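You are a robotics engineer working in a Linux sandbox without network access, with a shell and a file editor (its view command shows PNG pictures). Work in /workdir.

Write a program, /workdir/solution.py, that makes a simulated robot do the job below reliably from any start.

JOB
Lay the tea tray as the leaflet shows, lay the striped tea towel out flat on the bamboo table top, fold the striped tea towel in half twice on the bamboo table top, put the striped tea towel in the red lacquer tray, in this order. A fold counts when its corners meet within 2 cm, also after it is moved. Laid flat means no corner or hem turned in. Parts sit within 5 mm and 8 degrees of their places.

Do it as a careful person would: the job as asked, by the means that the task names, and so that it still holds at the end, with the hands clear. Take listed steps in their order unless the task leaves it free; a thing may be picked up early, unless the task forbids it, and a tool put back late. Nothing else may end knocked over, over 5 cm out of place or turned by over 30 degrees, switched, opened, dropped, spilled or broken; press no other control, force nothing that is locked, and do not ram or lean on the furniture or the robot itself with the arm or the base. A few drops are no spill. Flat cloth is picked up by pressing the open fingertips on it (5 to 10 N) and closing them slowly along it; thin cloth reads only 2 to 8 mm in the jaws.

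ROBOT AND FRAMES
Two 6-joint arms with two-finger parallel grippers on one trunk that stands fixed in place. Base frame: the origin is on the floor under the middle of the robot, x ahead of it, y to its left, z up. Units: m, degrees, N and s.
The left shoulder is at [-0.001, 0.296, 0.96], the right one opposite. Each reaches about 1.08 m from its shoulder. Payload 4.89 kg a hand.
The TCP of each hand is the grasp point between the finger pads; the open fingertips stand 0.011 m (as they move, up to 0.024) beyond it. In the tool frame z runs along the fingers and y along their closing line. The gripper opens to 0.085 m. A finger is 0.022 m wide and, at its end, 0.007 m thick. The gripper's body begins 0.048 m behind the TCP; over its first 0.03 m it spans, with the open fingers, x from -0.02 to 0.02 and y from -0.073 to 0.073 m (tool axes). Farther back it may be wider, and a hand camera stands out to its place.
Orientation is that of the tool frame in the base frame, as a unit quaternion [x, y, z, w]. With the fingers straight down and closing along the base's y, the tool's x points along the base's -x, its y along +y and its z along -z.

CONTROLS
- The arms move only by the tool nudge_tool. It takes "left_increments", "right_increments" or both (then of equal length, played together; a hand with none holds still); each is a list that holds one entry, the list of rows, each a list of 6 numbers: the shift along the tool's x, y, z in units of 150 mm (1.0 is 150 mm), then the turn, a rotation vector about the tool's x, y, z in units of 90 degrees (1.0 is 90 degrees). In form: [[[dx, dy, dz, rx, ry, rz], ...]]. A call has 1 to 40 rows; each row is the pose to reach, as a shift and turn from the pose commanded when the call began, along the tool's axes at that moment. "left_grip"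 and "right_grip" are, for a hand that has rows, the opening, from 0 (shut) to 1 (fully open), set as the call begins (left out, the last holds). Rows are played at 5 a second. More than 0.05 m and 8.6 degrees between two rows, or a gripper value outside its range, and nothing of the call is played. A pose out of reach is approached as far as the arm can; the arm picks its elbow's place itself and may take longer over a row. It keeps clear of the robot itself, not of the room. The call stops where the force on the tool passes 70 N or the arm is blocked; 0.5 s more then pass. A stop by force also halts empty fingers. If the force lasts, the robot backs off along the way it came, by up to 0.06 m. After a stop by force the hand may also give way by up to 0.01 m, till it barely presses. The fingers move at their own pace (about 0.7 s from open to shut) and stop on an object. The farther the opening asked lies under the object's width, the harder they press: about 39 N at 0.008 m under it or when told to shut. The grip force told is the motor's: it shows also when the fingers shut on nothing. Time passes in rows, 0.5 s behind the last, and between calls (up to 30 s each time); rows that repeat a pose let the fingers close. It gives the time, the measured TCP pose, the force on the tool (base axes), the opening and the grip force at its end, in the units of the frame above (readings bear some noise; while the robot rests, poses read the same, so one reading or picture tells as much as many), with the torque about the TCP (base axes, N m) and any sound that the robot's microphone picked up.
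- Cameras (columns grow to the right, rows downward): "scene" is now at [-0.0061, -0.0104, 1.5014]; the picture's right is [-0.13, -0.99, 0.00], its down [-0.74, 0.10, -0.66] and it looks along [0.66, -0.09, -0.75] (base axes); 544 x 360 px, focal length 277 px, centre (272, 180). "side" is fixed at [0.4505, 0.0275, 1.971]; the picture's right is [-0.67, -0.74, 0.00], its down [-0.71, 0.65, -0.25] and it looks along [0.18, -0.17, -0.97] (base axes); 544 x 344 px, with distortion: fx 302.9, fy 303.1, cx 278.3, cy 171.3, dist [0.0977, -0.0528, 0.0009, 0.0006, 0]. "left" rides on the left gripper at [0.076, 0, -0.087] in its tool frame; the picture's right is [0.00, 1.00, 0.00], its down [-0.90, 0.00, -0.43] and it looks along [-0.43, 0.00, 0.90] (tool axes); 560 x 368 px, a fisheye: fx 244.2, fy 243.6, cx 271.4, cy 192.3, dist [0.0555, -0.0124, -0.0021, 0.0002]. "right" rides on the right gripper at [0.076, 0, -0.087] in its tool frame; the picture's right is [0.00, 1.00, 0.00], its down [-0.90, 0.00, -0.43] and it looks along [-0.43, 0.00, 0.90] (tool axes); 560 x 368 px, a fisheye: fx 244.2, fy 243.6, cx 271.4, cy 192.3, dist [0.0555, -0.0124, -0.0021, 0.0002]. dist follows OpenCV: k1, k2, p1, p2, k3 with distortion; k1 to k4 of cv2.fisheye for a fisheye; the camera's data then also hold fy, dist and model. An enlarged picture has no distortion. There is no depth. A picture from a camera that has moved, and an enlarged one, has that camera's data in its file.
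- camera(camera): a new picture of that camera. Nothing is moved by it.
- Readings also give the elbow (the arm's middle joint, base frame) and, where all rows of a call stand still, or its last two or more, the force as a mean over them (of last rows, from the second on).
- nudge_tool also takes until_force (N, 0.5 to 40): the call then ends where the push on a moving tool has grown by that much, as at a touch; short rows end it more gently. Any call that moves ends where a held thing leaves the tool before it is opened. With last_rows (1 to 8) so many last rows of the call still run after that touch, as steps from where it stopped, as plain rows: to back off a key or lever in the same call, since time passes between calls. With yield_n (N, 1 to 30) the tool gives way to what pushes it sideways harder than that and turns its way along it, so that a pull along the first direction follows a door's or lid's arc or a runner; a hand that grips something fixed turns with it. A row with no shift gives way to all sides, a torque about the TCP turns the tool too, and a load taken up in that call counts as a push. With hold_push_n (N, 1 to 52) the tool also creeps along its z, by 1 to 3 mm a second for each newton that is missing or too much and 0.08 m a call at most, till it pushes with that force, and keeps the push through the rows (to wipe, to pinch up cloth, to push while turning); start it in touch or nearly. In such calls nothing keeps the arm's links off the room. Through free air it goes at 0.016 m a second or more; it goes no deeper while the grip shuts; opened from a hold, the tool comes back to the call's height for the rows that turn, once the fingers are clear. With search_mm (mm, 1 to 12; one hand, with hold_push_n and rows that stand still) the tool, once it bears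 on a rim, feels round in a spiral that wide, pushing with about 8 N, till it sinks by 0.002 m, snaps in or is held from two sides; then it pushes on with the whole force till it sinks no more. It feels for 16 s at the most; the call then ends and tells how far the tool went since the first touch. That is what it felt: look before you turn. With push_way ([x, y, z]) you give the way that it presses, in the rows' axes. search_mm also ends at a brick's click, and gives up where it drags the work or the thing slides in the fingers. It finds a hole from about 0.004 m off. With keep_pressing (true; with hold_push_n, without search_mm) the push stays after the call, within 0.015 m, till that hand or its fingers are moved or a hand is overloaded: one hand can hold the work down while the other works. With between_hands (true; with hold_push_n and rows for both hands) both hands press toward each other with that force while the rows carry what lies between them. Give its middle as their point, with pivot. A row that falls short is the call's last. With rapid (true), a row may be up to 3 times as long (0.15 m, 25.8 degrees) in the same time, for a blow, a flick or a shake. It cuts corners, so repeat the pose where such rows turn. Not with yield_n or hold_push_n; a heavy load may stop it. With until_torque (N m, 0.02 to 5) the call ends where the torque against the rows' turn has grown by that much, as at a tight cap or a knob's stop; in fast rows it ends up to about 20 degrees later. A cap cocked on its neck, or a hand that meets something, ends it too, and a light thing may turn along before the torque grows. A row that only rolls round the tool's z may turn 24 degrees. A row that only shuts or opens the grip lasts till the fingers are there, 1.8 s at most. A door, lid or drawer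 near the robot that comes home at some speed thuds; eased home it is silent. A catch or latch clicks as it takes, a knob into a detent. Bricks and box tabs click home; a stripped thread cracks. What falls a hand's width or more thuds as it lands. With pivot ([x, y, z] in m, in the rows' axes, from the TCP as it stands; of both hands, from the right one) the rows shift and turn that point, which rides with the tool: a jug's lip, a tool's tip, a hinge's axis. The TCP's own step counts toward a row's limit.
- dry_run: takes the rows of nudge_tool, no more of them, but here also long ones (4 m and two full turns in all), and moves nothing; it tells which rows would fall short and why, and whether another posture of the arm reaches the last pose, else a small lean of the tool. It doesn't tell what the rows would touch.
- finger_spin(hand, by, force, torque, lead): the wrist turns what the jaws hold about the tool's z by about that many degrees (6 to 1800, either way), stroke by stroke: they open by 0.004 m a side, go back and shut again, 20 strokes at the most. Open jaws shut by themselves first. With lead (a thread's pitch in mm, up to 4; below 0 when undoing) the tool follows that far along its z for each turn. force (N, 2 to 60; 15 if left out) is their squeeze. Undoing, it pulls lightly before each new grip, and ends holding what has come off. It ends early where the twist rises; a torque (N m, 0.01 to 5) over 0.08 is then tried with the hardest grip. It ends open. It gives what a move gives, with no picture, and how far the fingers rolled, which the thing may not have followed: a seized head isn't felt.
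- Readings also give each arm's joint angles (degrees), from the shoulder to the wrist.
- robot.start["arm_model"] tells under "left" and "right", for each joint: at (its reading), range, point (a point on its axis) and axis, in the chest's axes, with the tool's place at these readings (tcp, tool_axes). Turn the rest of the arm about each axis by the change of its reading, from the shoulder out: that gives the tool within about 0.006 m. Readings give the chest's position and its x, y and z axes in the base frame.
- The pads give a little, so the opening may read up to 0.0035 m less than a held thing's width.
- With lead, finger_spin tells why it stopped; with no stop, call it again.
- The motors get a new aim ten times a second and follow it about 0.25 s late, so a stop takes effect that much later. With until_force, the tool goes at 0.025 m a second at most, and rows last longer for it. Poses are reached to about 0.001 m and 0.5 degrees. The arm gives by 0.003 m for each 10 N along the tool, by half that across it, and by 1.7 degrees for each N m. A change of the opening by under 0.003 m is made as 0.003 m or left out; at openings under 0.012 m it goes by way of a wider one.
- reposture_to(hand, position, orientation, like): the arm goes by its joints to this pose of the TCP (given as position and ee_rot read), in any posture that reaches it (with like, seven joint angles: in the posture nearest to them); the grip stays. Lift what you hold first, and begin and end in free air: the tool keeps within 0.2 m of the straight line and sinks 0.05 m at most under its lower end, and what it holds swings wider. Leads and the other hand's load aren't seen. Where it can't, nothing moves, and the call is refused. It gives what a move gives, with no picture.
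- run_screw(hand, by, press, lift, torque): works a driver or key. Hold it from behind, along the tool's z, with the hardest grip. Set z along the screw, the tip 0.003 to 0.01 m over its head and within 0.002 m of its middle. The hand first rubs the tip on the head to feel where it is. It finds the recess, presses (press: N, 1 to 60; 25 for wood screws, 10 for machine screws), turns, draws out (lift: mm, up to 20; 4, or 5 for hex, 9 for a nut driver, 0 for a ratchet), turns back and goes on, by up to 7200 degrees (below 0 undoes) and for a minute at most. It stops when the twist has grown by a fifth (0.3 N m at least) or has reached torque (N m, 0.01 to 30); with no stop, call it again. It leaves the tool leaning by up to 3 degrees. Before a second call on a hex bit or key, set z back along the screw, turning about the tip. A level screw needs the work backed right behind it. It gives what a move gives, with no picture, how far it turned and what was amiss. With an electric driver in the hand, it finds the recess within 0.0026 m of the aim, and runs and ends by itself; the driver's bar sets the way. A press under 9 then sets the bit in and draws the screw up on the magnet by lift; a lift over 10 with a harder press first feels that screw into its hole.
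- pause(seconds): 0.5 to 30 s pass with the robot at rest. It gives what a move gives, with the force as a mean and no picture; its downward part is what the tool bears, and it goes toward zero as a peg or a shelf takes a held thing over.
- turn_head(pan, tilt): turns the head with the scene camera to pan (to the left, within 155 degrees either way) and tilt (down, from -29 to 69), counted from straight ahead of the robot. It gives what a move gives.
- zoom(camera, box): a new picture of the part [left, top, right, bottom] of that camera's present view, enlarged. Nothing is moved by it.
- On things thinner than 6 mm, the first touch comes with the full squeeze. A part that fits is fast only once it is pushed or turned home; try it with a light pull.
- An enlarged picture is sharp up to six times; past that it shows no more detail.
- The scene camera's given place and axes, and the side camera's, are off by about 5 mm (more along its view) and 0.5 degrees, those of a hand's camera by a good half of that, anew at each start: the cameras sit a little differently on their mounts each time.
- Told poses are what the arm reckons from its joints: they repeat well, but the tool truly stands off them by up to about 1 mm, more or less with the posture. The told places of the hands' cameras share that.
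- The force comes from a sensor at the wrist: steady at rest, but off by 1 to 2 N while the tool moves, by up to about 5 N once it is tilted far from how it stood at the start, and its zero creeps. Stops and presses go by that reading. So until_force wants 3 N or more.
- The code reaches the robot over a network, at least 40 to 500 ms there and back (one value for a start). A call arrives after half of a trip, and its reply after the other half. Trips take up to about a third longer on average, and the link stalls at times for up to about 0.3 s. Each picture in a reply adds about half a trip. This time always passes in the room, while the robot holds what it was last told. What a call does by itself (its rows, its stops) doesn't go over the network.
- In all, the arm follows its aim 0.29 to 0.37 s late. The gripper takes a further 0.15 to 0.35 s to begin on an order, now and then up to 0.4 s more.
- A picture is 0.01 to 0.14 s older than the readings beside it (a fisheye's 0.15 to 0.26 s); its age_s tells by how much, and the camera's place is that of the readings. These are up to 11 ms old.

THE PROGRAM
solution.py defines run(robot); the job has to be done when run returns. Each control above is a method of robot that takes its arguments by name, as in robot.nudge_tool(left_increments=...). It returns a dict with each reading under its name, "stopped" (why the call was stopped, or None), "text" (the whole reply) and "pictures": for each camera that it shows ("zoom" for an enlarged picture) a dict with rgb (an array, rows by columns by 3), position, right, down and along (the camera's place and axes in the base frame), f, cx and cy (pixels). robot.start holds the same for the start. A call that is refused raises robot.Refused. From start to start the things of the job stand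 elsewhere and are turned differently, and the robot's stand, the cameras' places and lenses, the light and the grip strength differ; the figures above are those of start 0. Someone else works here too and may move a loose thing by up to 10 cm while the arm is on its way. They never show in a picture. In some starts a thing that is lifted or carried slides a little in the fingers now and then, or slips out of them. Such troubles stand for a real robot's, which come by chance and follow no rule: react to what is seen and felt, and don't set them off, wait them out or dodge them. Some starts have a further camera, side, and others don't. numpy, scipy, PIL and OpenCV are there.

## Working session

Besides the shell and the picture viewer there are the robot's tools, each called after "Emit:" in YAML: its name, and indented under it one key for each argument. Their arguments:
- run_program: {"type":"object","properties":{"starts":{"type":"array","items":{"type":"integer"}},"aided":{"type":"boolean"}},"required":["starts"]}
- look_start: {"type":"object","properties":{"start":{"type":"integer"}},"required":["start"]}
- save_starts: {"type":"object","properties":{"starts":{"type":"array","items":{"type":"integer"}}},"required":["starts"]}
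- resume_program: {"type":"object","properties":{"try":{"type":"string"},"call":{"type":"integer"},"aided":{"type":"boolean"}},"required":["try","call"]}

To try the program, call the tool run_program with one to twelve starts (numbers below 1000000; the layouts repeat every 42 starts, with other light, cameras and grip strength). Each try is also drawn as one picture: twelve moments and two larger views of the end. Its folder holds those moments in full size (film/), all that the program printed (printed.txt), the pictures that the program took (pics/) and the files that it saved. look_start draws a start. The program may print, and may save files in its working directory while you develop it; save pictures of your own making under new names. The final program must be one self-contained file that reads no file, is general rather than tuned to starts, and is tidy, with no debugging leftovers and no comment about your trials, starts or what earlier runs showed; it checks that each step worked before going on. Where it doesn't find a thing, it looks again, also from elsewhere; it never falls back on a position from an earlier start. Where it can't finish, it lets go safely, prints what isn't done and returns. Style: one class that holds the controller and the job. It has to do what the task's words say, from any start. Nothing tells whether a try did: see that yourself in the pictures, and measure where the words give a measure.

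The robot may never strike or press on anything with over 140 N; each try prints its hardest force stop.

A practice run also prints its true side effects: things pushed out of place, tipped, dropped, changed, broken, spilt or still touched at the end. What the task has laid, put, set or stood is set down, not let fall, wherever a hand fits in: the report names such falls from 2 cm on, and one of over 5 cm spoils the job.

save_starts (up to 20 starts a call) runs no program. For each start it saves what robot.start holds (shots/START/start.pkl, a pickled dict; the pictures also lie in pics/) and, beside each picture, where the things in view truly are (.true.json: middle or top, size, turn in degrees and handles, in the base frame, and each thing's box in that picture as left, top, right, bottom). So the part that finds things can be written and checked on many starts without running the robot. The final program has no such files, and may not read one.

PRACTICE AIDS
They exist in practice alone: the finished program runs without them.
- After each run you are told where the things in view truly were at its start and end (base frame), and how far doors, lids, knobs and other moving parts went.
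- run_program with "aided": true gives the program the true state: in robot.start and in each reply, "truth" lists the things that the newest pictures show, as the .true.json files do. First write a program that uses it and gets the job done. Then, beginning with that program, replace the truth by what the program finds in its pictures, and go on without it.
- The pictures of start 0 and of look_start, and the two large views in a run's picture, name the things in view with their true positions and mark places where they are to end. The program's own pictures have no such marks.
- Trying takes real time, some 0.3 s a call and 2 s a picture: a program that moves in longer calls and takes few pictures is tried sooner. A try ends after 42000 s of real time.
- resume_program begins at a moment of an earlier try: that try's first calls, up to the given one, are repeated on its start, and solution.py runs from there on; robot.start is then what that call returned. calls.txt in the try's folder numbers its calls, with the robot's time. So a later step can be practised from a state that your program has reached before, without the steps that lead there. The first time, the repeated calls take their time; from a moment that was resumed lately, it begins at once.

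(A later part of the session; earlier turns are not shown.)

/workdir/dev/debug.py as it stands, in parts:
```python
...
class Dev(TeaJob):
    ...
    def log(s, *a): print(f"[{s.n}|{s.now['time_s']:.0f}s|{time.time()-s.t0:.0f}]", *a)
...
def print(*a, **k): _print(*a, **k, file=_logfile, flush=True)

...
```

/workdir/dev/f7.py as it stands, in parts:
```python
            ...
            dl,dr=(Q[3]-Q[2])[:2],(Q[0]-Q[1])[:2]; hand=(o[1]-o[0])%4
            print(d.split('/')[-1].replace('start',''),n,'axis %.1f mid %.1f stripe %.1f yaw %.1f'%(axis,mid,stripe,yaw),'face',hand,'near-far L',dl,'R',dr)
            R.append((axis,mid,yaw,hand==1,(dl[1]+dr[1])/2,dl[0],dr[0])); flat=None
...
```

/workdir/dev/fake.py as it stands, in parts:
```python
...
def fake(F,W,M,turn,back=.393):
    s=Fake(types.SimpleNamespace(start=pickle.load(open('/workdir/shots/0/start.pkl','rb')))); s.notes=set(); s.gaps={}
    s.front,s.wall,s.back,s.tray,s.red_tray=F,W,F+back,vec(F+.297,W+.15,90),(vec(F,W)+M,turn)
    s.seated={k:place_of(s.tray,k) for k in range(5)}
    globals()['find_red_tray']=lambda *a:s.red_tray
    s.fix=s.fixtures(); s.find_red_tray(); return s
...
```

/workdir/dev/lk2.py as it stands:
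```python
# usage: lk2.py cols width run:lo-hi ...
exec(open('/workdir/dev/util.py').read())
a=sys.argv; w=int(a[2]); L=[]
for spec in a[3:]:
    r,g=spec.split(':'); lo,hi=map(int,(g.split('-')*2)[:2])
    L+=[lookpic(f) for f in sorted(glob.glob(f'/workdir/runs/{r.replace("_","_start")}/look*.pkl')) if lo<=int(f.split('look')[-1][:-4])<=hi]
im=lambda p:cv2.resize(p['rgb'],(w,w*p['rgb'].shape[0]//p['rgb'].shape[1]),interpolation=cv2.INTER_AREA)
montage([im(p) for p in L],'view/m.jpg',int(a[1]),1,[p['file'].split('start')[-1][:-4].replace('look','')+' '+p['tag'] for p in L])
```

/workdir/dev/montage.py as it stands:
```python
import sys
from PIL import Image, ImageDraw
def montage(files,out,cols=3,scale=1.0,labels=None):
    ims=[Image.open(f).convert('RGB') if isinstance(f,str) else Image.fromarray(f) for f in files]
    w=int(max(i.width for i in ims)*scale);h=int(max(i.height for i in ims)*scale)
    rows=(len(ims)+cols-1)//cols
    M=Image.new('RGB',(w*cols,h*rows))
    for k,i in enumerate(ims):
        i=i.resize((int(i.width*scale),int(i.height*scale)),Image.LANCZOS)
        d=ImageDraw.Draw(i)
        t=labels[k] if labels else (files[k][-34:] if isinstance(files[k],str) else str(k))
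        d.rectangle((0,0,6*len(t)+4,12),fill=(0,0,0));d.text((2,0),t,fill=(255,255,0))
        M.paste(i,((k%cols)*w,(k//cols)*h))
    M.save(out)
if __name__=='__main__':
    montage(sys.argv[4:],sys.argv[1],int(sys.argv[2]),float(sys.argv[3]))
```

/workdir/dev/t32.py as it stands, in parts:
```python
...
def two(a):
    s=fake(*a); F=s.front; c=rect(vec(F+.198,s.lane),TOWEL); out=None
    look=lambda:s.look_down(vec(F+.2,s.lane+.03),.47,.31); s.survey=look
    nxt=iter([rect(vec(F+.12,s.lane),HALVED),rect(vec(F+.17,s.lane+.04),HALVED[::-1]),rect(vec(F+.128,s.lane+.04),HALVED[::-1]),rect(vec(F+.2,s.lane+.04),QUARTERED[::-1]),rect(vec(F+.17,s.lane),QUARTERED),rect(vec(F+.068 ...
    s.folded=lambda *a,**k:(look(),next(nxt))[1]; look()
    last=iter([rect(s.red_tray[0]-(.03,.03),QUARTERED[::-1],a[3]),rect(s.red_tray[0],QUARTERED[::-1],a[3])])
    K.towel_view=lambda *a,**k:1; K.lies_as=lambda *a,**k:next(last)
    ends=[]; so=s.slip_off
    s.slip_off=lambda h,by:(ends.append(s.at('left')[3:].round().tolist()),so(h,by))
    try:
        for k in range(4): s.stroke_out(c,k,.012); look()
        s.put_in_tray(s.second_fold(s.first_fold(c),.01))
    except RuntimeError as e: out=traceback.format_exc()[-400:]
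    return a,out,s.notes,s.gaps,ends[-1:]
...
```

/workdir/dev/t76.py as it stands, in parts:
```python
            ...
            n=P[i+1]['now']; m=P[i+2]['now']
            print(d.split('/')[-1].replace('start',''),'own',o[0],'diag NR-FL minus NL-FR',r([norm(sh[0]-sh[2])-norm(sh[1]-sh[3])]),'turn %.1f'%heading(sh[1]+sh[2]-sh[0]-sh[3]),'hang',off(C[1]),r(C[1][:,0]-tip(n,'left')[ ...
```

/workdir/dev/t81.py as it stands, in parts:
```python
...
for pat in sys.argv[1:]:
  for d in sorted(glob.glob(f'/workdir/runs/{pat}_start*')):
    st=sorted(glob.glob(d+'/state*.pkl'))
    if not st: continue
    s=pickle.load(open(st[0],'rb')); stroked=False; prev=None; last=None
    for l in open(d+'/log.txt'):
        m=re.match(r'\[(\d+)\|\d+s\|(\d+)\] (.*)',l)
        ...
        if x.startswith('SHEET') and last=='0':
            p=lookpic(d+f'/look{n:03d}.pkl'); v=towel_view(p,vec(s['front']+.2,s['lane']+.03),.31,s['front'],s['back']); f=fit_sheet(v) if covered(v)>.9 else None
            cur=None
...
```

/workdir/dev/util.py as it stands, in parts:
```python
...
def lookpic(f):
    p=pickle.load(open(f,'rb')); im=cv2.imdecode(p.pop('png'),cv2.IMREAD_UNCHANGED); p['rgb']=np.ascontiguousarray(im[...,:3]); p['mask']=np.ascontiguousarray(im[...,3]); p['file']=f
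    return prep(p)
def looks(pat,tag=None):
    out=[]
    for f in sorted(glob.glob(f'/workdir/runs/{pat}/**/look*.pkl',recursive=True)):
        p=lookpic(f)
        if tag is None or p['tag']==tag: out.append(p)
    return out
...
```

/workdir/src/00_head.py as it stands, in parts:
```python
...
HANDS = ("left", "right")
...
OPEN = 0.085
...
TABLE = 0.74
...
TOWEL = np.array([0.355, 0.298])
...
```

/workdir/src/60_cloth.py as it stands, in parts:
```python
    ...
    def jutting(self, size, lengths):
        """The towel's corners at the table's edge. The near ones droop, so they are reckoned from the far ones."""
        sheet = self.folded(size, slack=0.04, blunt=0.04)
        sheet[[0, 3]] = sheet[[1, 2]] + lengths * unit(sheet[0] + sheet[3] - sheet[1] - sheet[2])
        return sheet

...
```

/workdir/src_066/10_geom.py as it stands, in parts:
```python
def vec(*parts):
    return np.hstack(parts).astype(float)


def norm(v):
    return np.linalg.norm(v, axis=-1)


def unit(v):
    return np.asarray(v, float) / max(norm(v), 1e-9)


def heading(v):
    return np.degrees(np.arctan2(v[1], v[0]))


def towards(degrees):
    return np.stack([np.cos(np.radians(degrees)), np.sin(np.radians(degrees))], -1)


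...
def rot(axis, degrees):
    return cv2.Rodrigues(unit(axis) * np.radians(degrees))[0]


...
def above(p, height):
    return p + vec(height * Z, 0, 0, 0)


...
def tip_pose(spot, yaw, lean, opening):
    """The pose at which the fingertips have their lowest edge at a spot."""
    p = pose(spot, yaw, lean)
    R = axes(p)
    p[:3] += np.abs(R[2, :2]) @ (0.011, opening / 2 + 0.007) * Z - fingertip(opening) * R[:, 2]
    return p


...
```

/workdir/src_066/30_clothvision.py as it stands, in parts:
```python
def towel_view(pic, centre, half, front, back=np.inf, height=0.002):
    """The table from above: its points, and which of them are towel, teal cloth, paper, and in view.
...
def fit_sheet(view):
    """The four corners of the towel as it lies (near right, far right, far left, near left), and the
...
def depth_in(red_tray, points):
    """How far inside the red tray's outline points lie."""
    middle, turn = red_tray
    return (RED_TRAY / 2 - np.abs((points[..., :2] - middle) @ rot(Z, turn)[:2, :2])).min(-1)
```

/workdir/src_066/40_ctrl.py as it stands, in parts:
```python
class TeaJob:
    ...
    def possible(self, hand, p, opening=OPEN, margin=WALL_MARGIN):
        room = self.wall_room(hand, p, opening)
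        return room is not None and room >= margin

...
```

View /workdir/view/m.jpg

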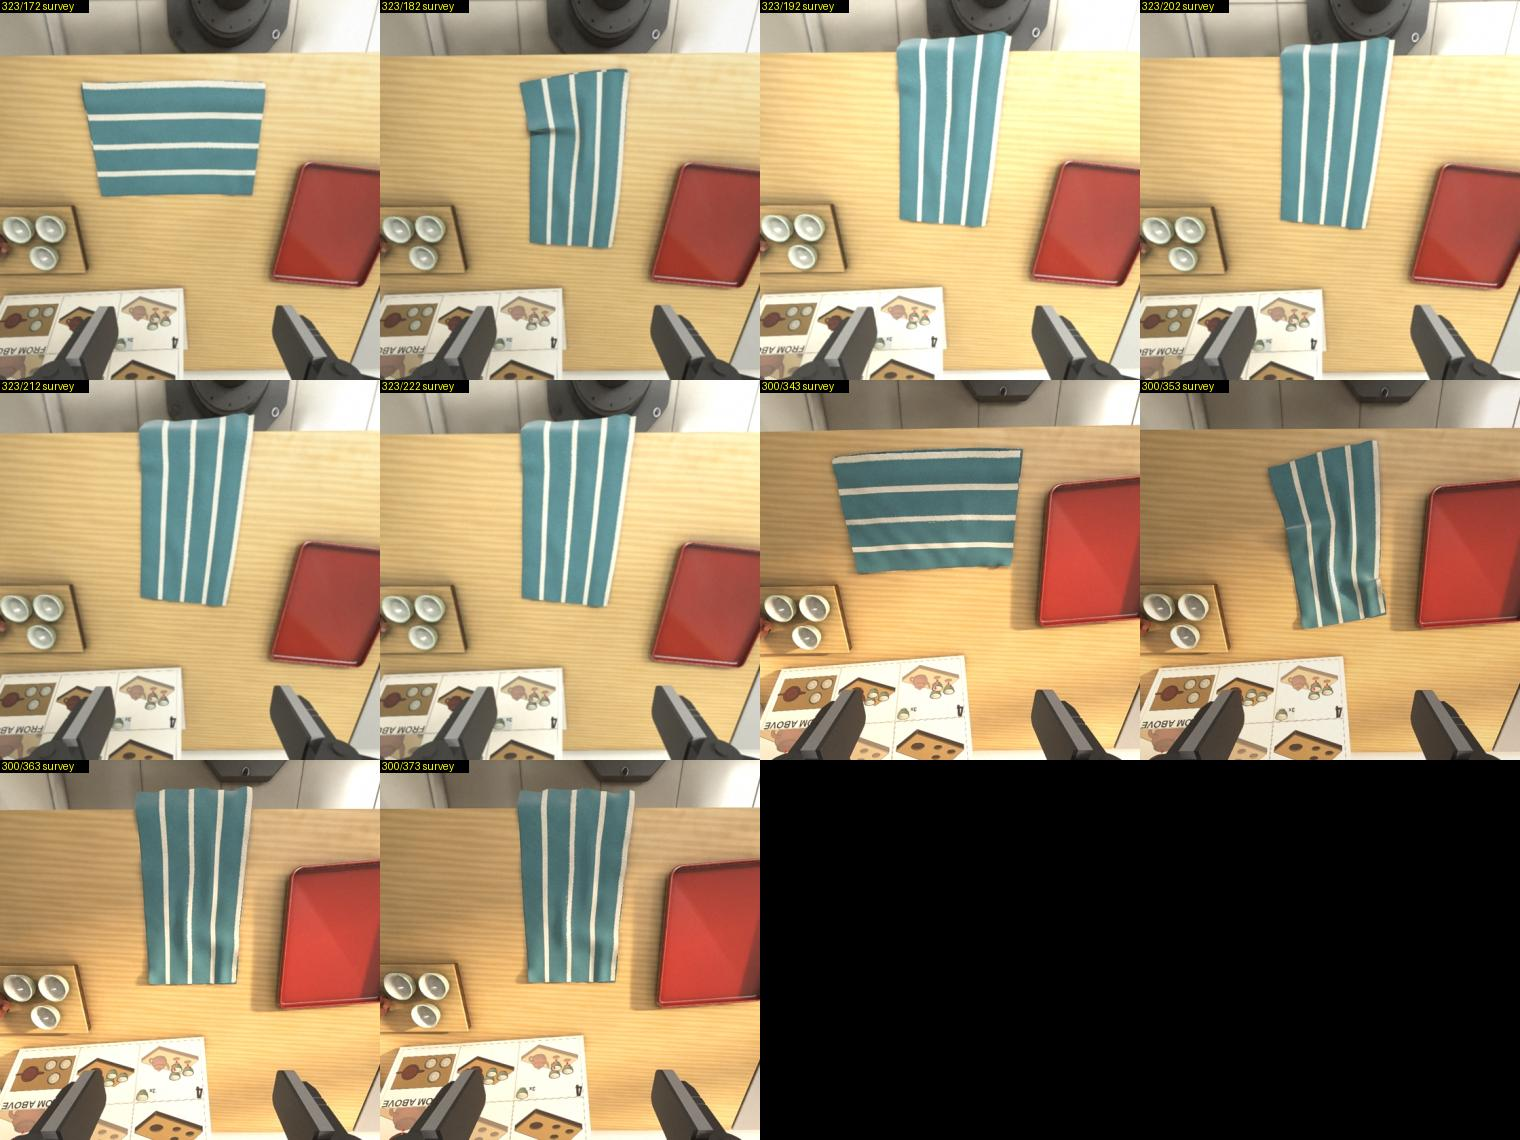

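```bash
cd /workdir; cat > dev/t82.py <<'EOF'
# what turn_to_edge saw
exec(open('/workdir/dev/util.py').read())
r=lambda v:str(np.round(v).astype(int).tolist()).replace(', ',' ')
for spec in sys.argv[1:]:
    run,g=spec.split(':'); d='/workdir/runs/'+run.replace('_','_start'); s=pickle.load(open(sorted(glob.glob(d+'/state*.pkl'))[0],'rb')); O=vec(s['front'],s['wall'])
    print(spec,'lane',r(1000*(s['lane']-s['wall'])),'red',r(1000*(s['red_tray'][0]-O)),r(s['red_tray'][1]))
    L=None
    for k,n in enumerate(map(int,g.split(','))):
        p=lookpic(d+f'/look{n:03d}.pkl'); sh=fit_sheet(towel_view(p,vec(s['front']+.2,s['lane']+.03),.31,s['front'],s['back']))[0]
        if k==0: L=norm(sh[[2,3]]-sh[[1,0]])[::1,None]
        j=sh.copy(); j[[0,3]]=sh[[1,2]]+L*unit(sh[0]+sh[3]-sh[1]-sh[2])
        print(n,r(1000*(sh-O)),'reckoned',r(1000*(j[[0,3]]-O)),'turn %.1f'%(90-heading(j[3]-j[0])),'axis %.1f'%heading(sh[1]+sh[2]-sh[0]-sh[3]))
EOF
python3 dev/t82.py 067_323:172,182,192,202,212,222 067_300:243,253 067_300:343,353,363,373,383 067_299:285,295,305,315,325 067_324:189,199,209,219; python3 dev/lk2.py 4 380 067_300:243-253 067_299:285-326 067_295:175-218
```

```text
067_323:172,182,192,202,212,222 lane 470 red [287 795] -6
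172 [[37 319] [214 322] [211 618] [34 624]] reckoned [[-82 324] [-93 620]] turn -2.2 axis -0.3
182 [[33 427] [312 413] [324 591] [14 596]] reckoned [[16 423] [20 601]] turn 1.4 axis -1.9
192 [[-4 419] [264 395] [280 571] [-23 591]] reckoned [[-31 418] [-23 594]] turn 2.6 axis -4.4
202 [[-1 425] [260 397] [280 573] [-20 601]] reckoned [[-35 426] [-23 603]] turn 3.9 axis -5.6
212 [[1 424] [260 400] [278 576] [-18 600]] reckoned [[-35 425] [-25 602]] turn 3.5 axis -5.0
222 [[1 424] [259 399] [278 575] [-19 601]] reckoned [[-36 426] [-25 602]] turn 3.6 axis -5.1
067_300:243,253 lane 459 red [193 766] 4
243 [[32 296] [212 310] [200 600] [24 602]] reckoned [[-79 299] [-107 590]] turn -5.5 axis 2.0
253 [[45 390] [332 449] [287 600] [9 565]] reckoned [[45 401] [-15 550]] turn -22.0 axis 9.4
067_300:343,353,363,373,383 lane 459 red [193 766] 4
343 [[32 298] [212 309] [198 604] [22 604]] reckoned [[-83 300] [-108 594]] turn -4.9 axis 1.8
353 [[48 393] [329 433] [297 596] [11 562]] reckoned [[37 395] [-7 556]] turn -15.1 axis 7.5
363 [[-16 406] [273 405] [270 577] [-19 579]] reckoned [[-22 407] [-36 578]] turn -4.6 axis -0.3
373 [[-16 406] [271 403] [270 576] [-14 582]] reckoned [[-24 408] [-36 580]] turn -3.9 axis -0.8
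383 [[-16 406] [271 404] [270 576] [-14 582]] reckoned [[-24 408] [-36 580]] turn -3.8 axis -0.9
067_299:285,295,305,315,325 lane 445 red [247 767] -20
285 [[38 297] [215 296] [215 593] [38 598]] reckoned [[-82 301] [-87 598]] turn -1.0 axis -0.9
295 [[48 392] [323 406] [317 581] [13 554]] reckoned [[27 386] [16 560]] turn -3.6 axis 4.0
305 [[-11 397] [265 380] [275 554] [-17 564]] reckoned [[-32 394] [-27 569]] turn 1.6 axis -2.8
315 [[-11 401] [263 379] [276 554] [-17 572]] reckoned [[-33 400] [-25 575]] turn 2.6 axis -4.1
325 [[-10 400] [263 379] [276 554] [-16 572]] reckoned [[-33 400] [-25 575]] turn 2.6 axis -4.0
067_324:189,199,209,219 lane 452 red [188 778] 18
189 [[35 301] [211 302] [214 603] [37 604]] reckoned [[-89 303] [-89 603]] turn 0.1 axis -0.1
199 [[17 417] [315 392] [328 566] [31 592]] reckoned [[15 417] [26 592]] turn 3.5 axis -4.9
209 [[-19 406] [270 398] [276 573] [-17 582]] reckoned [[-30 407] [-27 582]] turn 1.2 axis -1.7
219 [[-18 404] [270 398] [276 574] [-17 581]] reckoned [[-30 405] [-26 581]] turn 1.4 axis -1.3
```

View /workdir/view/m.jpg

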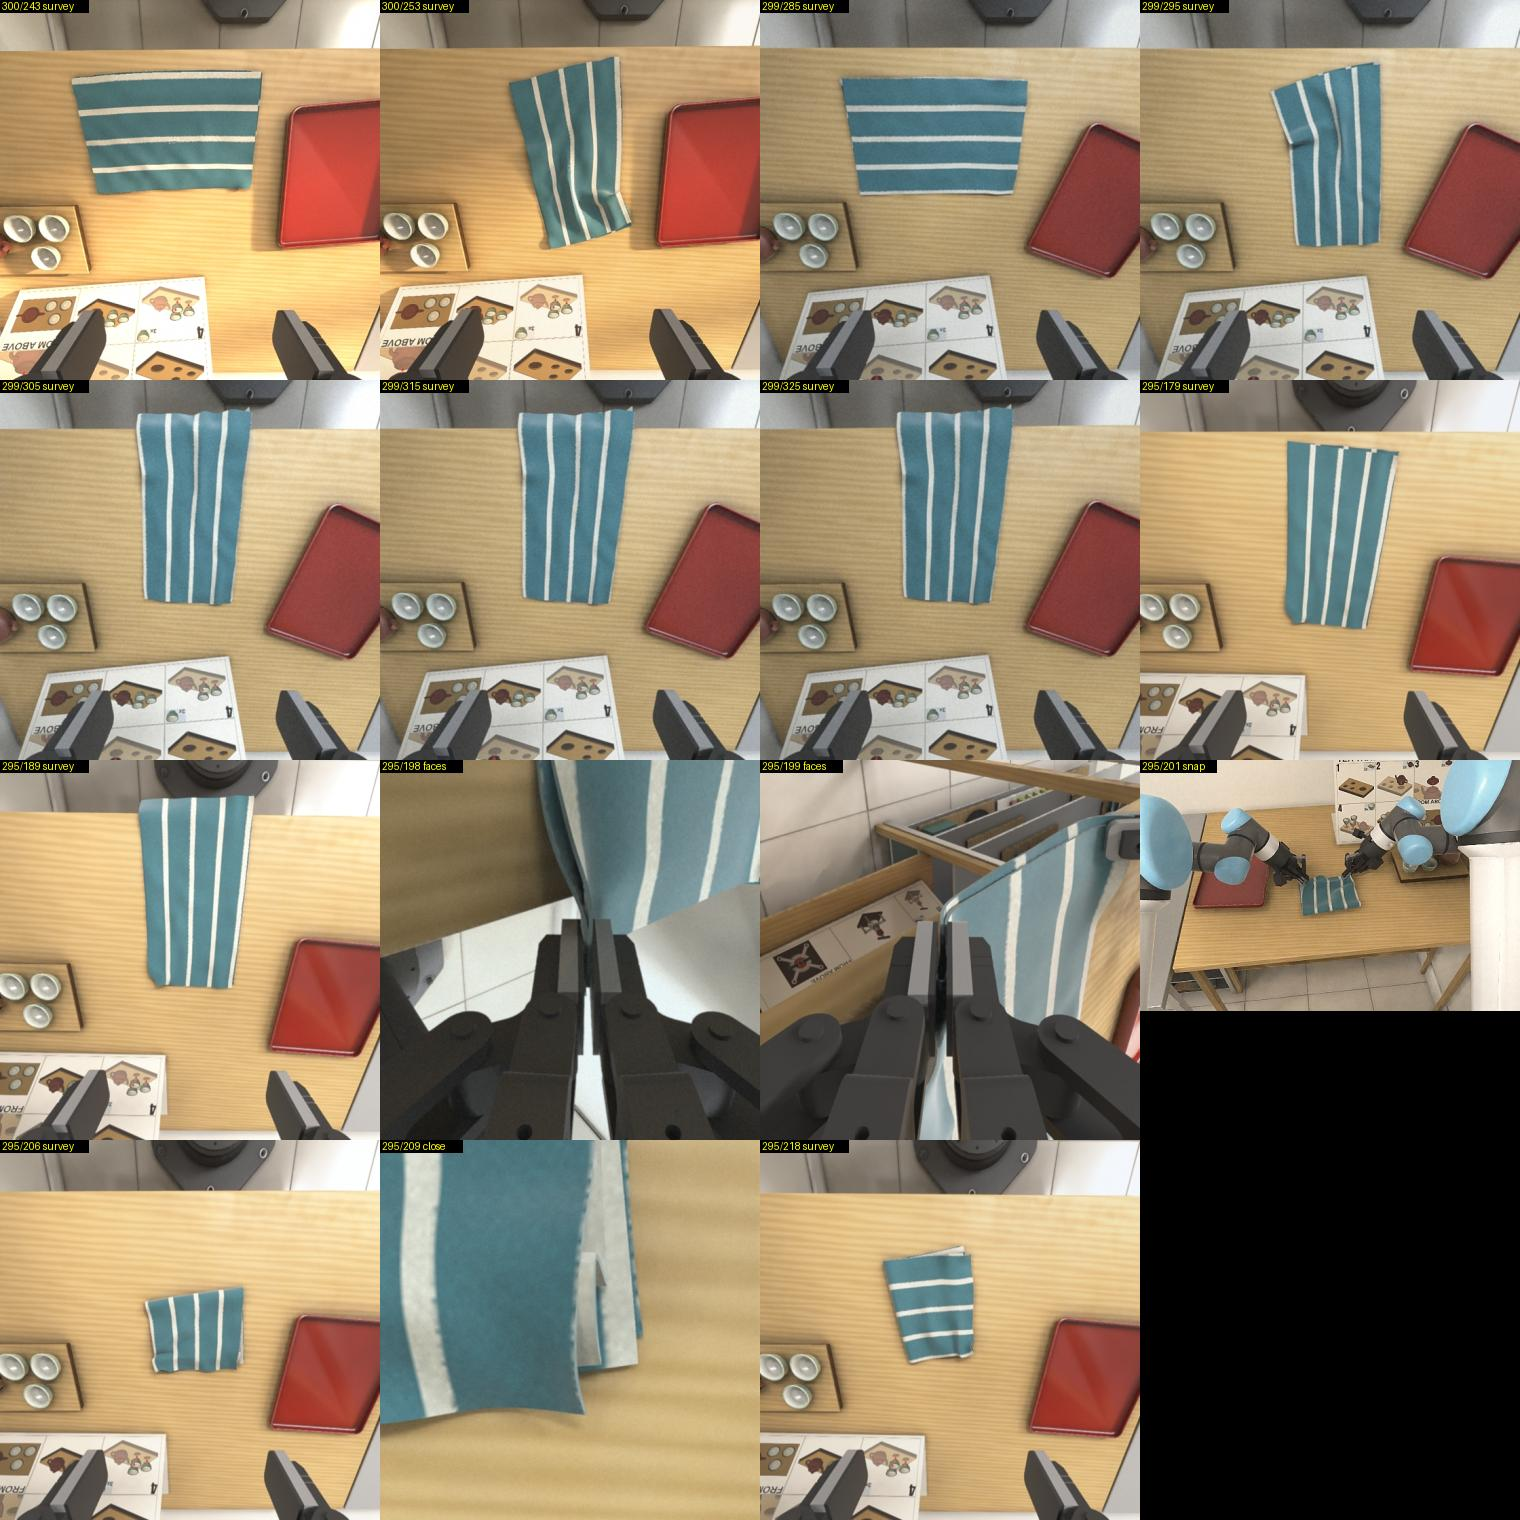

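```bash
cd /workdir; cat > dev/t83.py <<'EOF'
# first turn of the strip: lag, pleats, clearance to the red tray
exec(open('/workdir/dev/util.py').read())
import re
r=lambda v:str(np.round(v).astype(int).tolist()).replace(', ',' ')
for pat in sys.argv[1:]:
  for d in sorted(glob.glob(f'/workdir/runs/{pat}_start*')):
    st=sorted(glob.glob(d+'/state*.pkl'))
    if not st: continue
    s=pickle.load(open(st[0],'rb')); O=vec(s['front'],s['wall']); seq=[]
    for l in open(d+'/log.txt'):
        m=re.match(r'\[(\d+)\|\d+s\|(\d+)\] TOWEL check(\d)',l)
        if m: seq.append((int(m[1]),m[3]))
    for a,b,c in zip(seq,seq[1:],seq[2:]):
        if a[1]+b[1]+c[1]=='011':
            f=[fit_sheet(towel_view(lookpic(d+f'/look{n:03d}.pkl'),vec(s['front']+.2,s['lane']+.03),.31,s['front'],s['back'])) for n in (b[0],c[0])]
            if f[0] is None or f[1] is None: continue
            h,sh=f[0][0],f[1][0]; L0=norm(h[[2,3]]-h[[1,0]]); L1=norm(sh[[1,2]]-sh[[0,3]])
            k=np.array([[*h.mean(0),0],[s['front']+.16,s['lane'],30],[s['front']+.18,s['lane'],60],[s['front']+.17,s['lane']+.04,90]])
            K=np.vstack([np.linspace(p,q,12) for p,q in zip(k,k[1:])]); P=np.array([q[:2]+rot(Z,-q[2])[:2,:2]@(h[3]-h.mean(0)) for q in K])
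            print(d.split('/')[-1].replace('start',''),c[0],'F %.3f'%s['front'],'wall %.2f'%s['wall'],'clear',r(-1000*depth_in(s['red_tray'],P).max()),'axis %.1f'%heading(sh[1]+sh[2]-sh[0]-sh[3]),'short',r(1000*(L0-L1)),'uneven',r(1000*f[1][1]),'centre',r(1000*(sh.mean(0)-(s['front'],s['lane']))))
EOF
python3 dev/t83.py 053 059 065 066 067 | sort -k8 -n
```

```text
059_179 284 F 0.433 wall -0.59 clear 12 axis -6.5 short [1 3] uneven 2 centre [168 41]
065_95 258 F 0.437 wall -0.59 clear 13 axis -4.8 short [1 1] uneven 2 centre [170 38]
065_96 175 F 0.433 wall -0.59 clear 13 axis -6.8 short [-2 3] uneven 2 centre [169 39]
066_270 235 F 0.433 wall -0.64 clear 13 axis -3.4 short [-2 10] uneven 1 centre [169 39]
059_179 438 F 0.433 wall -0.59 clear 14 axis -6.5 short [3 3] uneven 2 centre [166 40]
053_60 175 F 0.433 wall -0.64 clear 15 axis -3.7 short [-2 11] uneven 2 centre [171 37]
067_324 199 F 0.435 wall -0.59 clear 15 axis -4.9 short [2 5] uneven 1 centre [173 40]
059_145 175 F 0.483 wall -0.64 clear 19 axis -5.9 short [-1 3] uneven 2 centre [170 38]
065_91 256 F 0.431 wall -0.59 clear 19 axis -2.4 short [14 -2] uneven 6 centre [168 36]
067_300 353 F 0.529 wall -0.69 clear 19 axis 7.5 short [11 19] uneven 5 centre [171 38]
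067_300 253 F 0.529 wall -0.69 clear 20 axis 9.4 short [-2 26] uneven 7 centre [168 43]
066_258 204 F 0.531 wall -0.69 clear 21 axis 4.6 short [21 -1] uneven 7 centre [173 37]
065_103 186 F 0.483 wall -0.64 clear 22 axis -6.2 short [7 0] uneven 2 centre [166 37]
065_87 246 F 0.385 wall -0.64 clear 22 axis -7.4 short [0 1] uneven 2 centre [168 41]
053_42 233 F 0.485 wall -0.59 clear 23 axis -4.0 short [1 0] uneven 2 centre [168 39]
053_56 198 F 0.485 wall -0.64 clear 23 axis -4.8 short [-4 10] uneven 2 centre [171 41]
059_188 259 F 0.485 wall -0.64 clear 23 axis -1.9 short [10 -2] uneven 3 centre [170 38]
059_84 456 F 0.487 wall -0.59 clear 23 axis -1.9 short [16 4] uneven 3 centre [172 33]
059_141 381 F 0.435 wall -0.59 clear 24 axis -6.8 short [0 2] uneven 2 centre [170 41]
059_141 703 F 0.435 wall -0.59 clear 24 axis -6.0 short [-2 0] uneven 2 centre [172 42]
059_61 175 F 0.485 wall -0.64 clear 24 axis -5.5 short [4 2] uneven 3 centre [172 37]
066_266 364 F 0.485 wall -0.64 clear 24 axis -6.5 short [1 1] uneven 3 centre [169 41]
066_267 360 F 0.433 wall -0.59 clear 24 axis -6.1 short [-1 3] uneven 2 centre [169 39]
066_272 175 F 0.483 wall -0.64 clear 25 axis -6.5 short [5 1] uneven 2 centre [169 39]
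067_294 189 F 0.485 wall -0.59 clear 25 axis -7.5 short [-1 4] uneven 2 centre [171 39]
067_318 338 F 0.383 wall -0.59 clear 25 axis -7.1 short [-2 2] uneven 2 centre [169 37]
065_100 265 F 0.433 wall -0.59 clear 31 axis -4.4 short [9 1] uneven 3 centre [169 35]
065_107 175 F 0.485 wall -0.64 clear 31 axis -6.8 short [-3 5] uneven 2 centre [173 37]
066_273 190 F 0.333 wall -0.69 clear 32 axis -3.4 short [8 0] uneven 3 centre [169 38]
065_107 600 F 0.485 wall -0.64 clear 35 axis -6.6 short [-1 4] uneven 1 centre [171 35]
059_110 771 F 0.533 wall -0.64 clear 36 axis -4.2 short [-6 6] uneven 3 centre [168 42]
059_110 637 F 0.533 wall -0.64 clear 37 axis -4.0 short [1 4] uneven 2 centre [169 40]
066_260 235 F 0.431 wall -0.69 clear 37 axis -6.0 short [9 1] uneven 2 centre [170 35]
065_112 201 F 0.483 wall -0.64 clear 38 axis -6.0 short [1 1] uneven 2 centre [169 39]
067_320 205 F 0.535 wall -0.64 clear 38 axis -5.1 short [4 2] uneven 2 centre [168 35]
067_319 207 F 0.433 wall -0.59 clear 40 axis -6.2 short [-2 2] uneven 1 centre [170 41]
067_299 295 F 0.535 wall -0.69 clear 42 axis 4.0 short [21 -3] uneven 6 centre [175 39]
053_44 187 F 0.433 wall -0.59 clear 44 axis -6.6 short [4 0] uneven 2 centre [167 37]
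067_296 213 F 0.433 wall -0.59 clear 44 axis -4.5 short [-1 6] uneven 2 centre [169 39]
065_86 374 F 0.437 wall -0.59 clear 45 axis -5.7 short [0 -1] uneven 3 centre [173 39]
065_86 618 F 0.437 wall -0.59 clear 45 axis -6.3 short [3 -1] uneven 2 centre [173 39]
059_136 187 F 0.433 wall -0.59 clear 46 axis -6.2 short [3 3] uneven 2 centre [167 39]
065_88 214 F 0.435 wall -0.59 clear 46 axis -4.6 short [0 1] uneven 2 centre [171 42]
053_46 254 F 0.435 wall -0.59 clear 47 axis -5.5 short [-2 5] uneven 2 centre [173 40]
059_136 581 F 0.433 wall -0.59 clear 47 axis -7.1 short [-1 2] uneven 3 centre [166 39]
065_111 201 F 0.433 wall -0.69 clear 47 axis -5.6 short [6 2] uneven 4 centre [166 36]
065_93 261 F 0.435 wall -0.59 clear 48 axis -3.3 short [13 -4] uneven 4 centre [174 36]
067_304 180 F 0.433 wall -0.59 clear 48 axis -5.0 short [2 1] uneven 2 centre [169 37]
059_136 729 F 0.433 wall -0.59 clear 49 axis -5.3 short [0 1] uneven 12 centre [167 40]
067_323 182 F 0.383 wall -0.64 clear 51 axis -1.9 short [17 -5] uneven 4 centre [171 37]
053_43 205 F 0.435 wall -0.59 clear 52 axis -5.9 short [-3 3] uneven 2 centre [172 38]
066_269 325 F 0.535 wall -0.64 clear 52 axis -5.3 short [0 1] uneven 2 centre [170 39]
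067_295 179 F 0.433 wall -0.59 clear 52 axis -5.7 short [-4 2] uneven 3 centre [167 39]
066_253 273 F 0.433 wall -0.59 clear 53 axis -7.2 short [0 1] uneven 1 centre [171 40]
067_295 325 F 0.433 wall -0.59 clear 53 axis -6.2 short [-3 1] uneven 2 centre [169 39]
059_85 291 F 0.437 wall -0.59 clear 54 axis -3.0 short [-3 20] uneven 4 centre [172 44]
059_85 542 F 0.437 wall -0.59 clear 54 axis -4.6 short [2 5] uneven 2 centre [174 40]
067_323 440 F 0.383 wall -0.64 clear 54 axis -6.3 short [0 2] uneven 2 centre [169 39]
059_199 502 F 0.535 wall -0.64 clear 57 axis -4.2 short [2 0] uneven 2 centre [167 39]
067_325 190 F 0.535 wall -0.64 clear 60 axis -4.4 short [6 -2] uneven 3 centre [170 39]
059_199 288 F 0.535 wall -0.64 clear 61 axis -6.1 short [3 3] uneven 1 centre [168 39]
059_199 656 F 0.535 wall -0.64 clear 62 axis -7.1 short [2 4] uneven 2 centre [169 39]
066_274 175 F 0.433 wall -0.59 clear 63 axis -6.6 short [-2 1] uneven 2 centre [170 40]
```

```bash
cd /workdir/dev; cat fake.py; cat > t84.py <<'EOF'
from fake import *
for F,W,lane in ((.53,-.69,.459),(.535,-.69,.445),(.535,-.64,.46),(.485,-.69,.46),(.335,-.69,.46),(.335,-.585,.46),(.535,-.585,.46)):
    s=fake(F,W,(.2,.766),0); s.lane=W+lane
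    for name,spot,yaw,track in (('turn1',vec(F+.12,s.lane),20,[(F+.16,s.lane,-33),(F+.18,s.lane,-66),(F+.17,s.lane+.04,-99)]),('edge1',vec(F+.09,s.lane+.04),-6,[(F+.044,s.lane+.04,6)]),('turn2',vec(F+.2,s.lane+.04),-70,[(F+.16,s.lane,33),(F+.18,s.lane,66),(F+.17,s.lane,99)]),('edge2',vec(F+.15,s.lane),0,[(F+.044,s.lane,0)]),('tray',vec(F+.3,W+.77),0,[(F+.31,W+.78,0)])):
        tr=np.vstack([vec(spot,0),track])
        print(F,W,name,[(h,t) for h in HANDS for t in (0,10,20) if all(s.possible(h,above(tip_pose(vec(x,y,TABLE+.005),yaw+a,t*towards(yaw+a),OPEN),.03)) for x,y,a in tr)])
EOF
python3 t84.py
```

```text
exec(open('/workdir/dev/util.py').read())
exec(compile(''.join(open(f).read() for f in sorted(glob.glob('/workdir/src/[4-8]*.py'))),'job','exec'))
import types,traceback
class Fake(TeaJob):
    def play(s,rows,grip=None,**o):
        s.now=dict(s.now); who=[f.name for f in traceback.extract_stack() if f.filename=='job'][:2]
        for k in list(range(0,len(next(iter(rows.values()))),3))+[-1]:
            for h,P in rows.items():
                j=s.posture(h,P[k])
                if j is None:
                    j=s.joints(h)
                    s.notes.add((h,*who,str((P[k]-vec(s.front,s.lane,TABLE,0,0,0)).round(2).tolist())))
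                J=np.array(s.now[h+'_joint angles']); J[s.arm[h]['keep']]=j
                s.now.update({h+'_position':P[k][:3],h+'_ee_rot':Rotation.from_matrix(axes(P[k])).as_quat(),h+'_joint angles':J})
                if grip is not None: s.now[h+'_gripper_width']=max(grip,.003)
            B=[np.vstack([arm_balls(s.arm[h],s.joints(h)),np.c_[s.frame(h)[0]+hand_hull(s.opening(h))@s.frame(h)[1].T,np.zeros(len(hand_hull(0)))]]) for h in HANDS]
            for h,b in zip(HANDS,B):
                m,t=s.red_tray; over=(np.abs((b[:,:2]-m)@rot(Z,t)[:2,:2])<RED_TRAY/2+.003).all(1); b=b[norm(b[:,:3]-s.tip(h))>.0]
                far=norm(b[:,:3]-s.tip(h))>.06; top=np.maximum(TABLE+.018*over,map_height(s.fix,b[:,:3]))
                c=(np.hypot(np.maximum(s.front-b[:,0],0),np.maximum(b[:,2]-top,0))-b[:,3])[far].min()
                w=forward(s.arm[h],s.joints(h))[2][4]
                if w[0]<.25 and w[2]<.865: s.gaps[('body',h,*who)]=min(round(w[2],3),s.gaps.get(('body',h,*who),1))
                w=s.wall_room(h,s.at(h),s.opening(h))
                if w is not None and w<.012: s.gaps[('wall',h,*who)]=min(round(w,3),s.gaps.get(('wall',h,*who),1))
                if c<.015: s.gaps[('room',h,*who)]=min(round(c,3),s.gaps.get(('room',h,*who),1))
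            g=(norm(B[0][:,None,:3]-B[1][None,:,:3])-B[0][:,3:]-B[1][:,3]).min()
            if g<.012: s.gaps[tuple(who)]=min(round(g,3),s.gaps.get(tuple(who),1))
    def look(s,*a): return None
def fake(F,W,M,turn,back=.393):
    s=Fake(types.SimpleNamespace(start=pickle.load(open('/workdir/shots/0/start.pkl','rb')))); s.notes=set(); s.gaps={}
    s.front,s.wall,s.back,s.tray,s.red_tray=F,W,F+back,vec(F+.297,W+.15,90),(vec(F,W)+M,turn)
    s.seated={k:place_of(s.tray,k) for k in range(5)}
    globals()['find_red_tray']=lambda *a:s.red_tray
    s.fix=s.fixtures(); s.find_red_tray(); return s
def rect(c,size,a=0): return c+np.array([(-1,-1),(1,-1),(1,1),(-1,1)])*size/2@rot(Z,a)[:2,:2].T
def one(a):
    s=fake(*a); F=s.front; c=rect(vec(F+.198,s.lane),TOWEL); out=[]
    def t(name,f):
        try: r=f(); return r
        except RuntimeError as e: out.append((name,str(e)))
    for w,idx in ((-X,(3,0)),(X,(2,1))):
        ends={h:(c[i],-SIDE[h]*Y[:2],-w[:2]) for h,i in zip(HANDS,idx)}
        y=t('edge',lambda:s.take_edge(ends)); out.append([s.at(h)[3:].round().tolist() for h in HANDS])
        if y: t('lay',lambda:(s.lay_flat if w[0]<0 else s.draw_over_edge)(y))
        t('look',lambda:s.look_down(vec(F+.2,s.lane+.03),.47,.31))
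    s.take_edge({h:(c[i],-SIDE[h]*Y[:2],X[:2]) for h,i in zip(HANDS,(3,0))}); t('doubled',s.lay_doubled)
    for k in range(4): t('stroke',lambda:s.stroke_out(c,k)); out.append(s.at('left' if k>1 else 'right')[3:].round().tolist())
    nxt=iter([rect(vec(F+.195,s.lane+.045),TOWEL/(1,2)),rect(vec(F+.18,s.lane+.02),TOWEL/2),rect(s.red_tray[0]-.235*towards(a[3]+90),TOWEL[::-1]/2,a[3])])
    s.folded=lambda size:(s.look_down(vec(F+.2,s.lane+.03),.47,.31),next(nxt))[1]
    s.look_down(vec(F+.2,s.lane+.03),.47,.31)
    globals()['towel_view']=globals()['lies_as']=lambda *a:1
    t('fold',lambda:s.put_in_tray(s.fold_across(s.fold_lengthwise(c))))
    for h in HANDS: s.rest(h)
    return a,out,s.notes,s.gaps
if __name__=='__main__':
    import multiprocessing as mp
    A=[(F,W,M,t) for F,W in ((.335,-.585),(.535,-.69)) for M,t in (((.31,.8),-5),((.23,.76),-24))]
    for r in mp.Pool(2).imap(one,A): print(str(r).replace('np.float64','').replace('.0,',',').replace('.0]',']'))
0.53 -0.69 turn1 [('left', 10), ('left', 20), ('right', 0), ('right', 10), ('right', 20)]
0.53 -0.69 edge1 [('left', 0), ('left', 10), ('left', 20), ('right', 0), ('right', 10), ('right', 20)]
0.53 -0.69 turn2 [('left', 10), ('left', 20), ('right', 0), ('right', 10), ('right', 20)]
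0.53 -0.69 edge2 [('left', 0), ('left', 10), ('left', 20), ('right', 0), ('right', 10), ('right', 20)]
0.53 -0.69 tray [('left', 0), ('left', 10), ('left', 20), ('right', 10), ('right', 20)]
0.535 -0.69 turn1 [('left', 10), ('left', 20), ('right', 0), ('right', 10), ('right', 20)]
0.535 -0.69 edge1 [('left', 0), ('left', 10), ('left', 20), ('right', 0), ('right', 10), ('right', 20)]
0.535 -0.69 turn2 [('left', 20), ('right', 0), ('right', 10), ('right', 20)]
0.535 -0.69 edge2 [('left', 10), ('left', 20), ('right', 0), ('right', 10), ('right', 20)]
0.535 -0.69 tray [('left', 0), ('left', 10), ('left', 20), ('right', 10), ('right', 20)]
0.535 -0.64 turn1 [('left', 0), ('left', 10), ('left', 20), ('right', 0), ('right', 10), ('right', 20)]
0.535 -0.64 edge1 [('left', 0), ('left', 10), ('left', 20), ('right', 0), ('right', 10), ('right', 20)]
0.535 -0.64 turn2 [('left', 0), ('left', 10), ('left', 20), ('right', 0), ('right', 10), ('right', 20)]
0.535 -0.64 edge2 [('left', 0), ('left', 10), ('left', 20), ('right', 0), ('right', 10), ('right', 20)]
0.535 -0.64 tray [('left', 0), ('left', 10), ('left', 20), ('right', 20)]
0.485 -0.69 turn1 [('left', 0), ('left', 10), ('left', 20), ('right', 0), ('right', 10), ('right', 20)]
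0.485 -0.69 edge1 [('left', 0), ('left', 10), ('left', 20), ('right', 0), ('right', 10), ('right', 20)]
0.485 -0.69 turn2 [('left', 0), ('left', 10), ('left', 20), ('right', 0), ('right', 10), ('right', 20)]
0.485 -0.69 edge2 [('left', 0), ('left', 10), ('left', 20), ('right', 0), ('right', 10), ('right', 20)]
0.485 -0.69 tray [('left', 0), ('left', 10), ('left', 20), ('right', 0), ('right', 10), ('right', 20)]
0.335 -0.69 turn1 [('left', 0), ('left', 10), ('left', 20), ('right', 0), ('right', 10), ('right', 20)]
0.335 -0.69 edge1 [('left', 0), ('left', 10), ('left', 20), ('right', 0), ('right', 10), ('right', 20)]
0.335 -0.69 turn2 [('left', 0), ('left', 10), ('left', 20), ('right', 0), ('right', 10), ('right', 20)]
0.335 -0.69 edge2 [('left', 0), ('left', 10), ('right', 0), ('right', 10), ('right', 20)]
0.335 -0.69 tray [('left', 0), ('left', 10), ('left', 20), ('right', 0), ('right', 10), ('right', 20)]
0.335 -0.585 turn1 [('left', 0), ('left', 10), ('left', 20), ('right', 0), ('right', 10), ('right', 20)]
0.335 -0.585 edge1 [('left', 0), ('left', 10), ('left', 20), ('right', 0), ('right', 10), ('right', 20)]
0.335 -0.585 turn2 [('left', 0), ('left', 10), ('left', 20), ('right', 0), ('right', 10), ('right', 20)]
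0.335 -0.585 edge2 [('left', 0), ('left', 10), ('left', 20), ('right', 0), ('right', 10), ('right', 20)]
0.335 -0.585 tray [('left', 0), ('left', 10), ('left', 20), ('right', 0), ('right', 10), ('right', 20)]
0.535 -0.585 turn1 [('left', 0), ('left', 10), ('left', 20), ('right', 0), ('right', 10), ('right', 20)]
0.535 -0.585 edge1 [('left', 0), ('left', 10), ('left', 20), ('right', 0), ('right', 10), ('right', 20)]
0.535 -0.585 turn2 [('left', 0), ('left', 10), ('left', 20), ('right', 0), ('right', 10), ('right', 20)]
0.535 -0.585 edge2 [('left', 0), ('left', 10), ('left', 20), ('right', 0), ('right', 10), ('right', 20)]
0.535 -0.585 tray [('left', 0), ('left', 10), ('left', 20)]
```

```bash
cd /workdir; cat > dev/t85.py <<'EOF'
# second turn (packet): residual angle; number of slides at the edge
exec(open('/workdir/dev/util.py').read())
import re
r=lambda v:str(np.round(v).astype(int).tolist()).replace(', ',' ')
for pat in sys.argv[1:]:
  for d in sorted(glob.glob(f'/workdir/runs/{pat}_start*')):
    st=sorted(glob.glob(d+'/state*.pkl'))
    if not st: continue
    s=pickle.load(open(st[0],'rb')); seq=[]
    for l in open(d+'/log.txt'):
        m=re.match(r'\[(\d+)\|\d+s\|(\d+)\] TOWEL check(\d)',l)
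        if m: seq.append((int(m[1]),m[3]))
    for a,b,c,e in zip(seq,seq[1:],seq[2:],seq[3:]):
        if a[1]+b[1]+c[1]+e[1]=='1222':
            f=[fit_sheet(towel_view(lookpic(d+f'/look{n:03d}.pkl'),vec(s['front']+.2,s['lane']+.03),.31,s['front'],s['back'])) for n in (a[0],b[0],c[0],e[0])]
            if any(x is None for x in f): continue
            print(d.split('/')[-1].replace('start',''),c[0],'F %.3f'%s['front'],'wall %.2f'%s['wall'],'axis',[round(float(heading(sh[1]+sh[2]-sh[0]-sh[3])),1) for sh,_ in f],'near end',[round(float(heading(sh[3]-sh[0])-90),1) for sh,_ in f])
EOF
python3 dev/t85.py 065 066 067
```

```text
065_100 304 F 0.433 wall -0.59 axis [-3.0, 1.8, 7.9, 0.9] near end [2.5, 2.7, 6.8, -0.2]
065_103 225 F 0.483 wall -0.64 axis [-2.6, 1.2, 8.2, 0.0] near end [1.8, 1.3, 8.4, -1.1]
065_107 214 F 0.485 wall -0.64 axis [-2.3, 4.5, 6.8, -1.0] near end [0.7, 7.5, 8.4, -0.0]
065_107 639 F 0.485 wall -0.64 axis [-2.1, -0.5, 8.9, 0.2] near end [1.6, -0.6, 8.0, 0.8]
065_111 240 F 0.433 wall -0.69 axis [-1.5, 5.8, 9.1, -1.5] near end [2.0, 5.6, 10.1, -1.6]
065_112 240 F 0.483 wall -0.64 axis [-1.9, 6.0, 7.9, -0.9] near end [4.0, 6.2, 8.4, -0.5]
065_86 413 F 0.437 wall -0.59 axis [-1.7, 3.9, 8.3, 1.7] near end [1.2, 5.0, 6.6, 0.1]
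065_86 657 F 0.437 wall -0.59 axis [-2.1, 3.3, 8.2, 1.2] near end [0.7, 4.8, 6.9, -0.0]
065_87 285 F 0.385 wall -0.64 axis [-2.8, -0.9, 9.1, -1.1] near end [1.8, -2.6, 10.3, -2.2]
065_88 253 F 0.435 wall -0.59 axis [-1.7, 1.2, 7.6, 0.6] near end [0.5, 2.2, 7.1, -0.2]
065_91 295 F 0.431 wall -0.59 axis [-2.1, 3.2, 6.5, -0.4] near end [1.7, 4.2, 6.5, -1.5]
065_93 300 F 0.435 wall -0.59 axis [-3.8, 0.4, 9.6, -2.5] near end [6.0, -1.1, 11.7, -3.8]
065_95 297 F 0.437 wall -0.59 axis [-0.2, 4.7, 7.1, 0.8] near end [1.5, 7.0, 7.1, 1.1]
065_96 214 F 0.433 wall -0.59 axis [-1.9, 3.8, 7.1, -0.2] near end [-1.1, 4.4, 7.4, -0.1]
066_253 312 F 0.433 wall -0.59 axis [-1.9, 4.0, 8.8, -2.4] near end [4.5, 2.6, 11.2, -4.6]
066_258 253 F 0.531 wall -0.69 axis [-2.1, 8.1, 7.4, -2.8] near end [-0.1, 7.8, 10.0, -0.1]
066_260 274 F 0.431 wall -0.69 axis [-3.2, -1.0, 7.7, -1.2] near end [0.3, -1.4, 9.1, -2.5]
066_266 403 F 0.485 wall -0.64 axis [-2.2, 2.4, 7.8, 0.1] near end [3.0, 1.5, 7.9, -1.3]
066_267 399 F 0.433 wall -0.59 axis [-2.3, 3.6, 7.9, -1.2] near end [4.4, 2.0, 9.1, 0.1]
066_269 364 F 0.535 wall -0.64 axis [-2.4, 1.7, 7.7, 0.9] near end [0.1, 0.9, 8.1, -2.1]
066_270 274 F 0.433 wall -0.64 axis [-1.3, 3.2, 7.3, -1.9] near end [1.8, 2.7, 9.0, 0.1]
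066_272 214 F 0.483 wall -0.64 axis [-3.0, 2.9, 7.8, -0.1] near end [2.1, 0.9, 8.8, -3.4]
066_273 229 F 0.333 wall -0.69 axis [-0.9, 4.7, 6.6, -1.3] near end [2.3, 5.5, 8.1, 0.0]
066_274 214 F 0.433 wall -0.59 axis [-2.8, 1.1, 8.3, -0.0] near end [2.6, 0.5, 8.5, -3.5]
067_294 228 F 0.485 wall -0.59 axis [-2.3, -1.4, 7.0, -0.4] near end [0.9, -2.3, 7.2, -2.1]
067_295 364 F 0.433 wall -0.59 axis [-1.6, 1.9, 8.3, -2.0] near end [0.4, 1.5, 10.0, -3.5]
067_296 252 F 0.433 wall -0.59 axis [-2.0, 1.2, 8.7, -0.7] near end [1.3, -0.8, 9.9, -2.1]
067_299 354 F 0.535 wall -0.69 axis [-4.0, 3.1, 6.9, -1.5] near end [2.0, 2.0, 8.8, -2.4]
067_304 219 F 0.433 wall -0.59 axis [-1.8, 3.6, 6.8, 0.5] near end [2.0, 4.2, 6.8, -1.6]
067_318 377 F 0.383 wall -0.59 axis [-1.3, -2.1, 8.7, 1.0] near end [0.4, -1.8, 8.6, 2.0]
067_319 246 F 0.433 wall -0.59 axis [-0.2, 7.1, 7.8, -0.7] near end [3.3, 6.4, 8.6, -2.8]
067_320 244 F 0.535 wall -0.64 axis [-1.8, 5.0, 6.5, 0.2] near end [0.8, 6.3, 6.1, -1.9]
067_323 479 F 0.383 wall -0.64 axis [-2.1, -1.5, 8.1, 0.4] near end [2.1, -0.7, 7.8, -2.4]
067_324 248 F 0.435 wall -0.59 axis [-1.3, -0.7, 8.0, 0.3] near end [-0.3, -1.1, 7.8, -1.3]
067_325 229 F 0.535 wall -0.64 axis [-3.3, 1.3, 8.2, -3.2] near end [-0.1, -0.6, 10.5, -4.3]
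```

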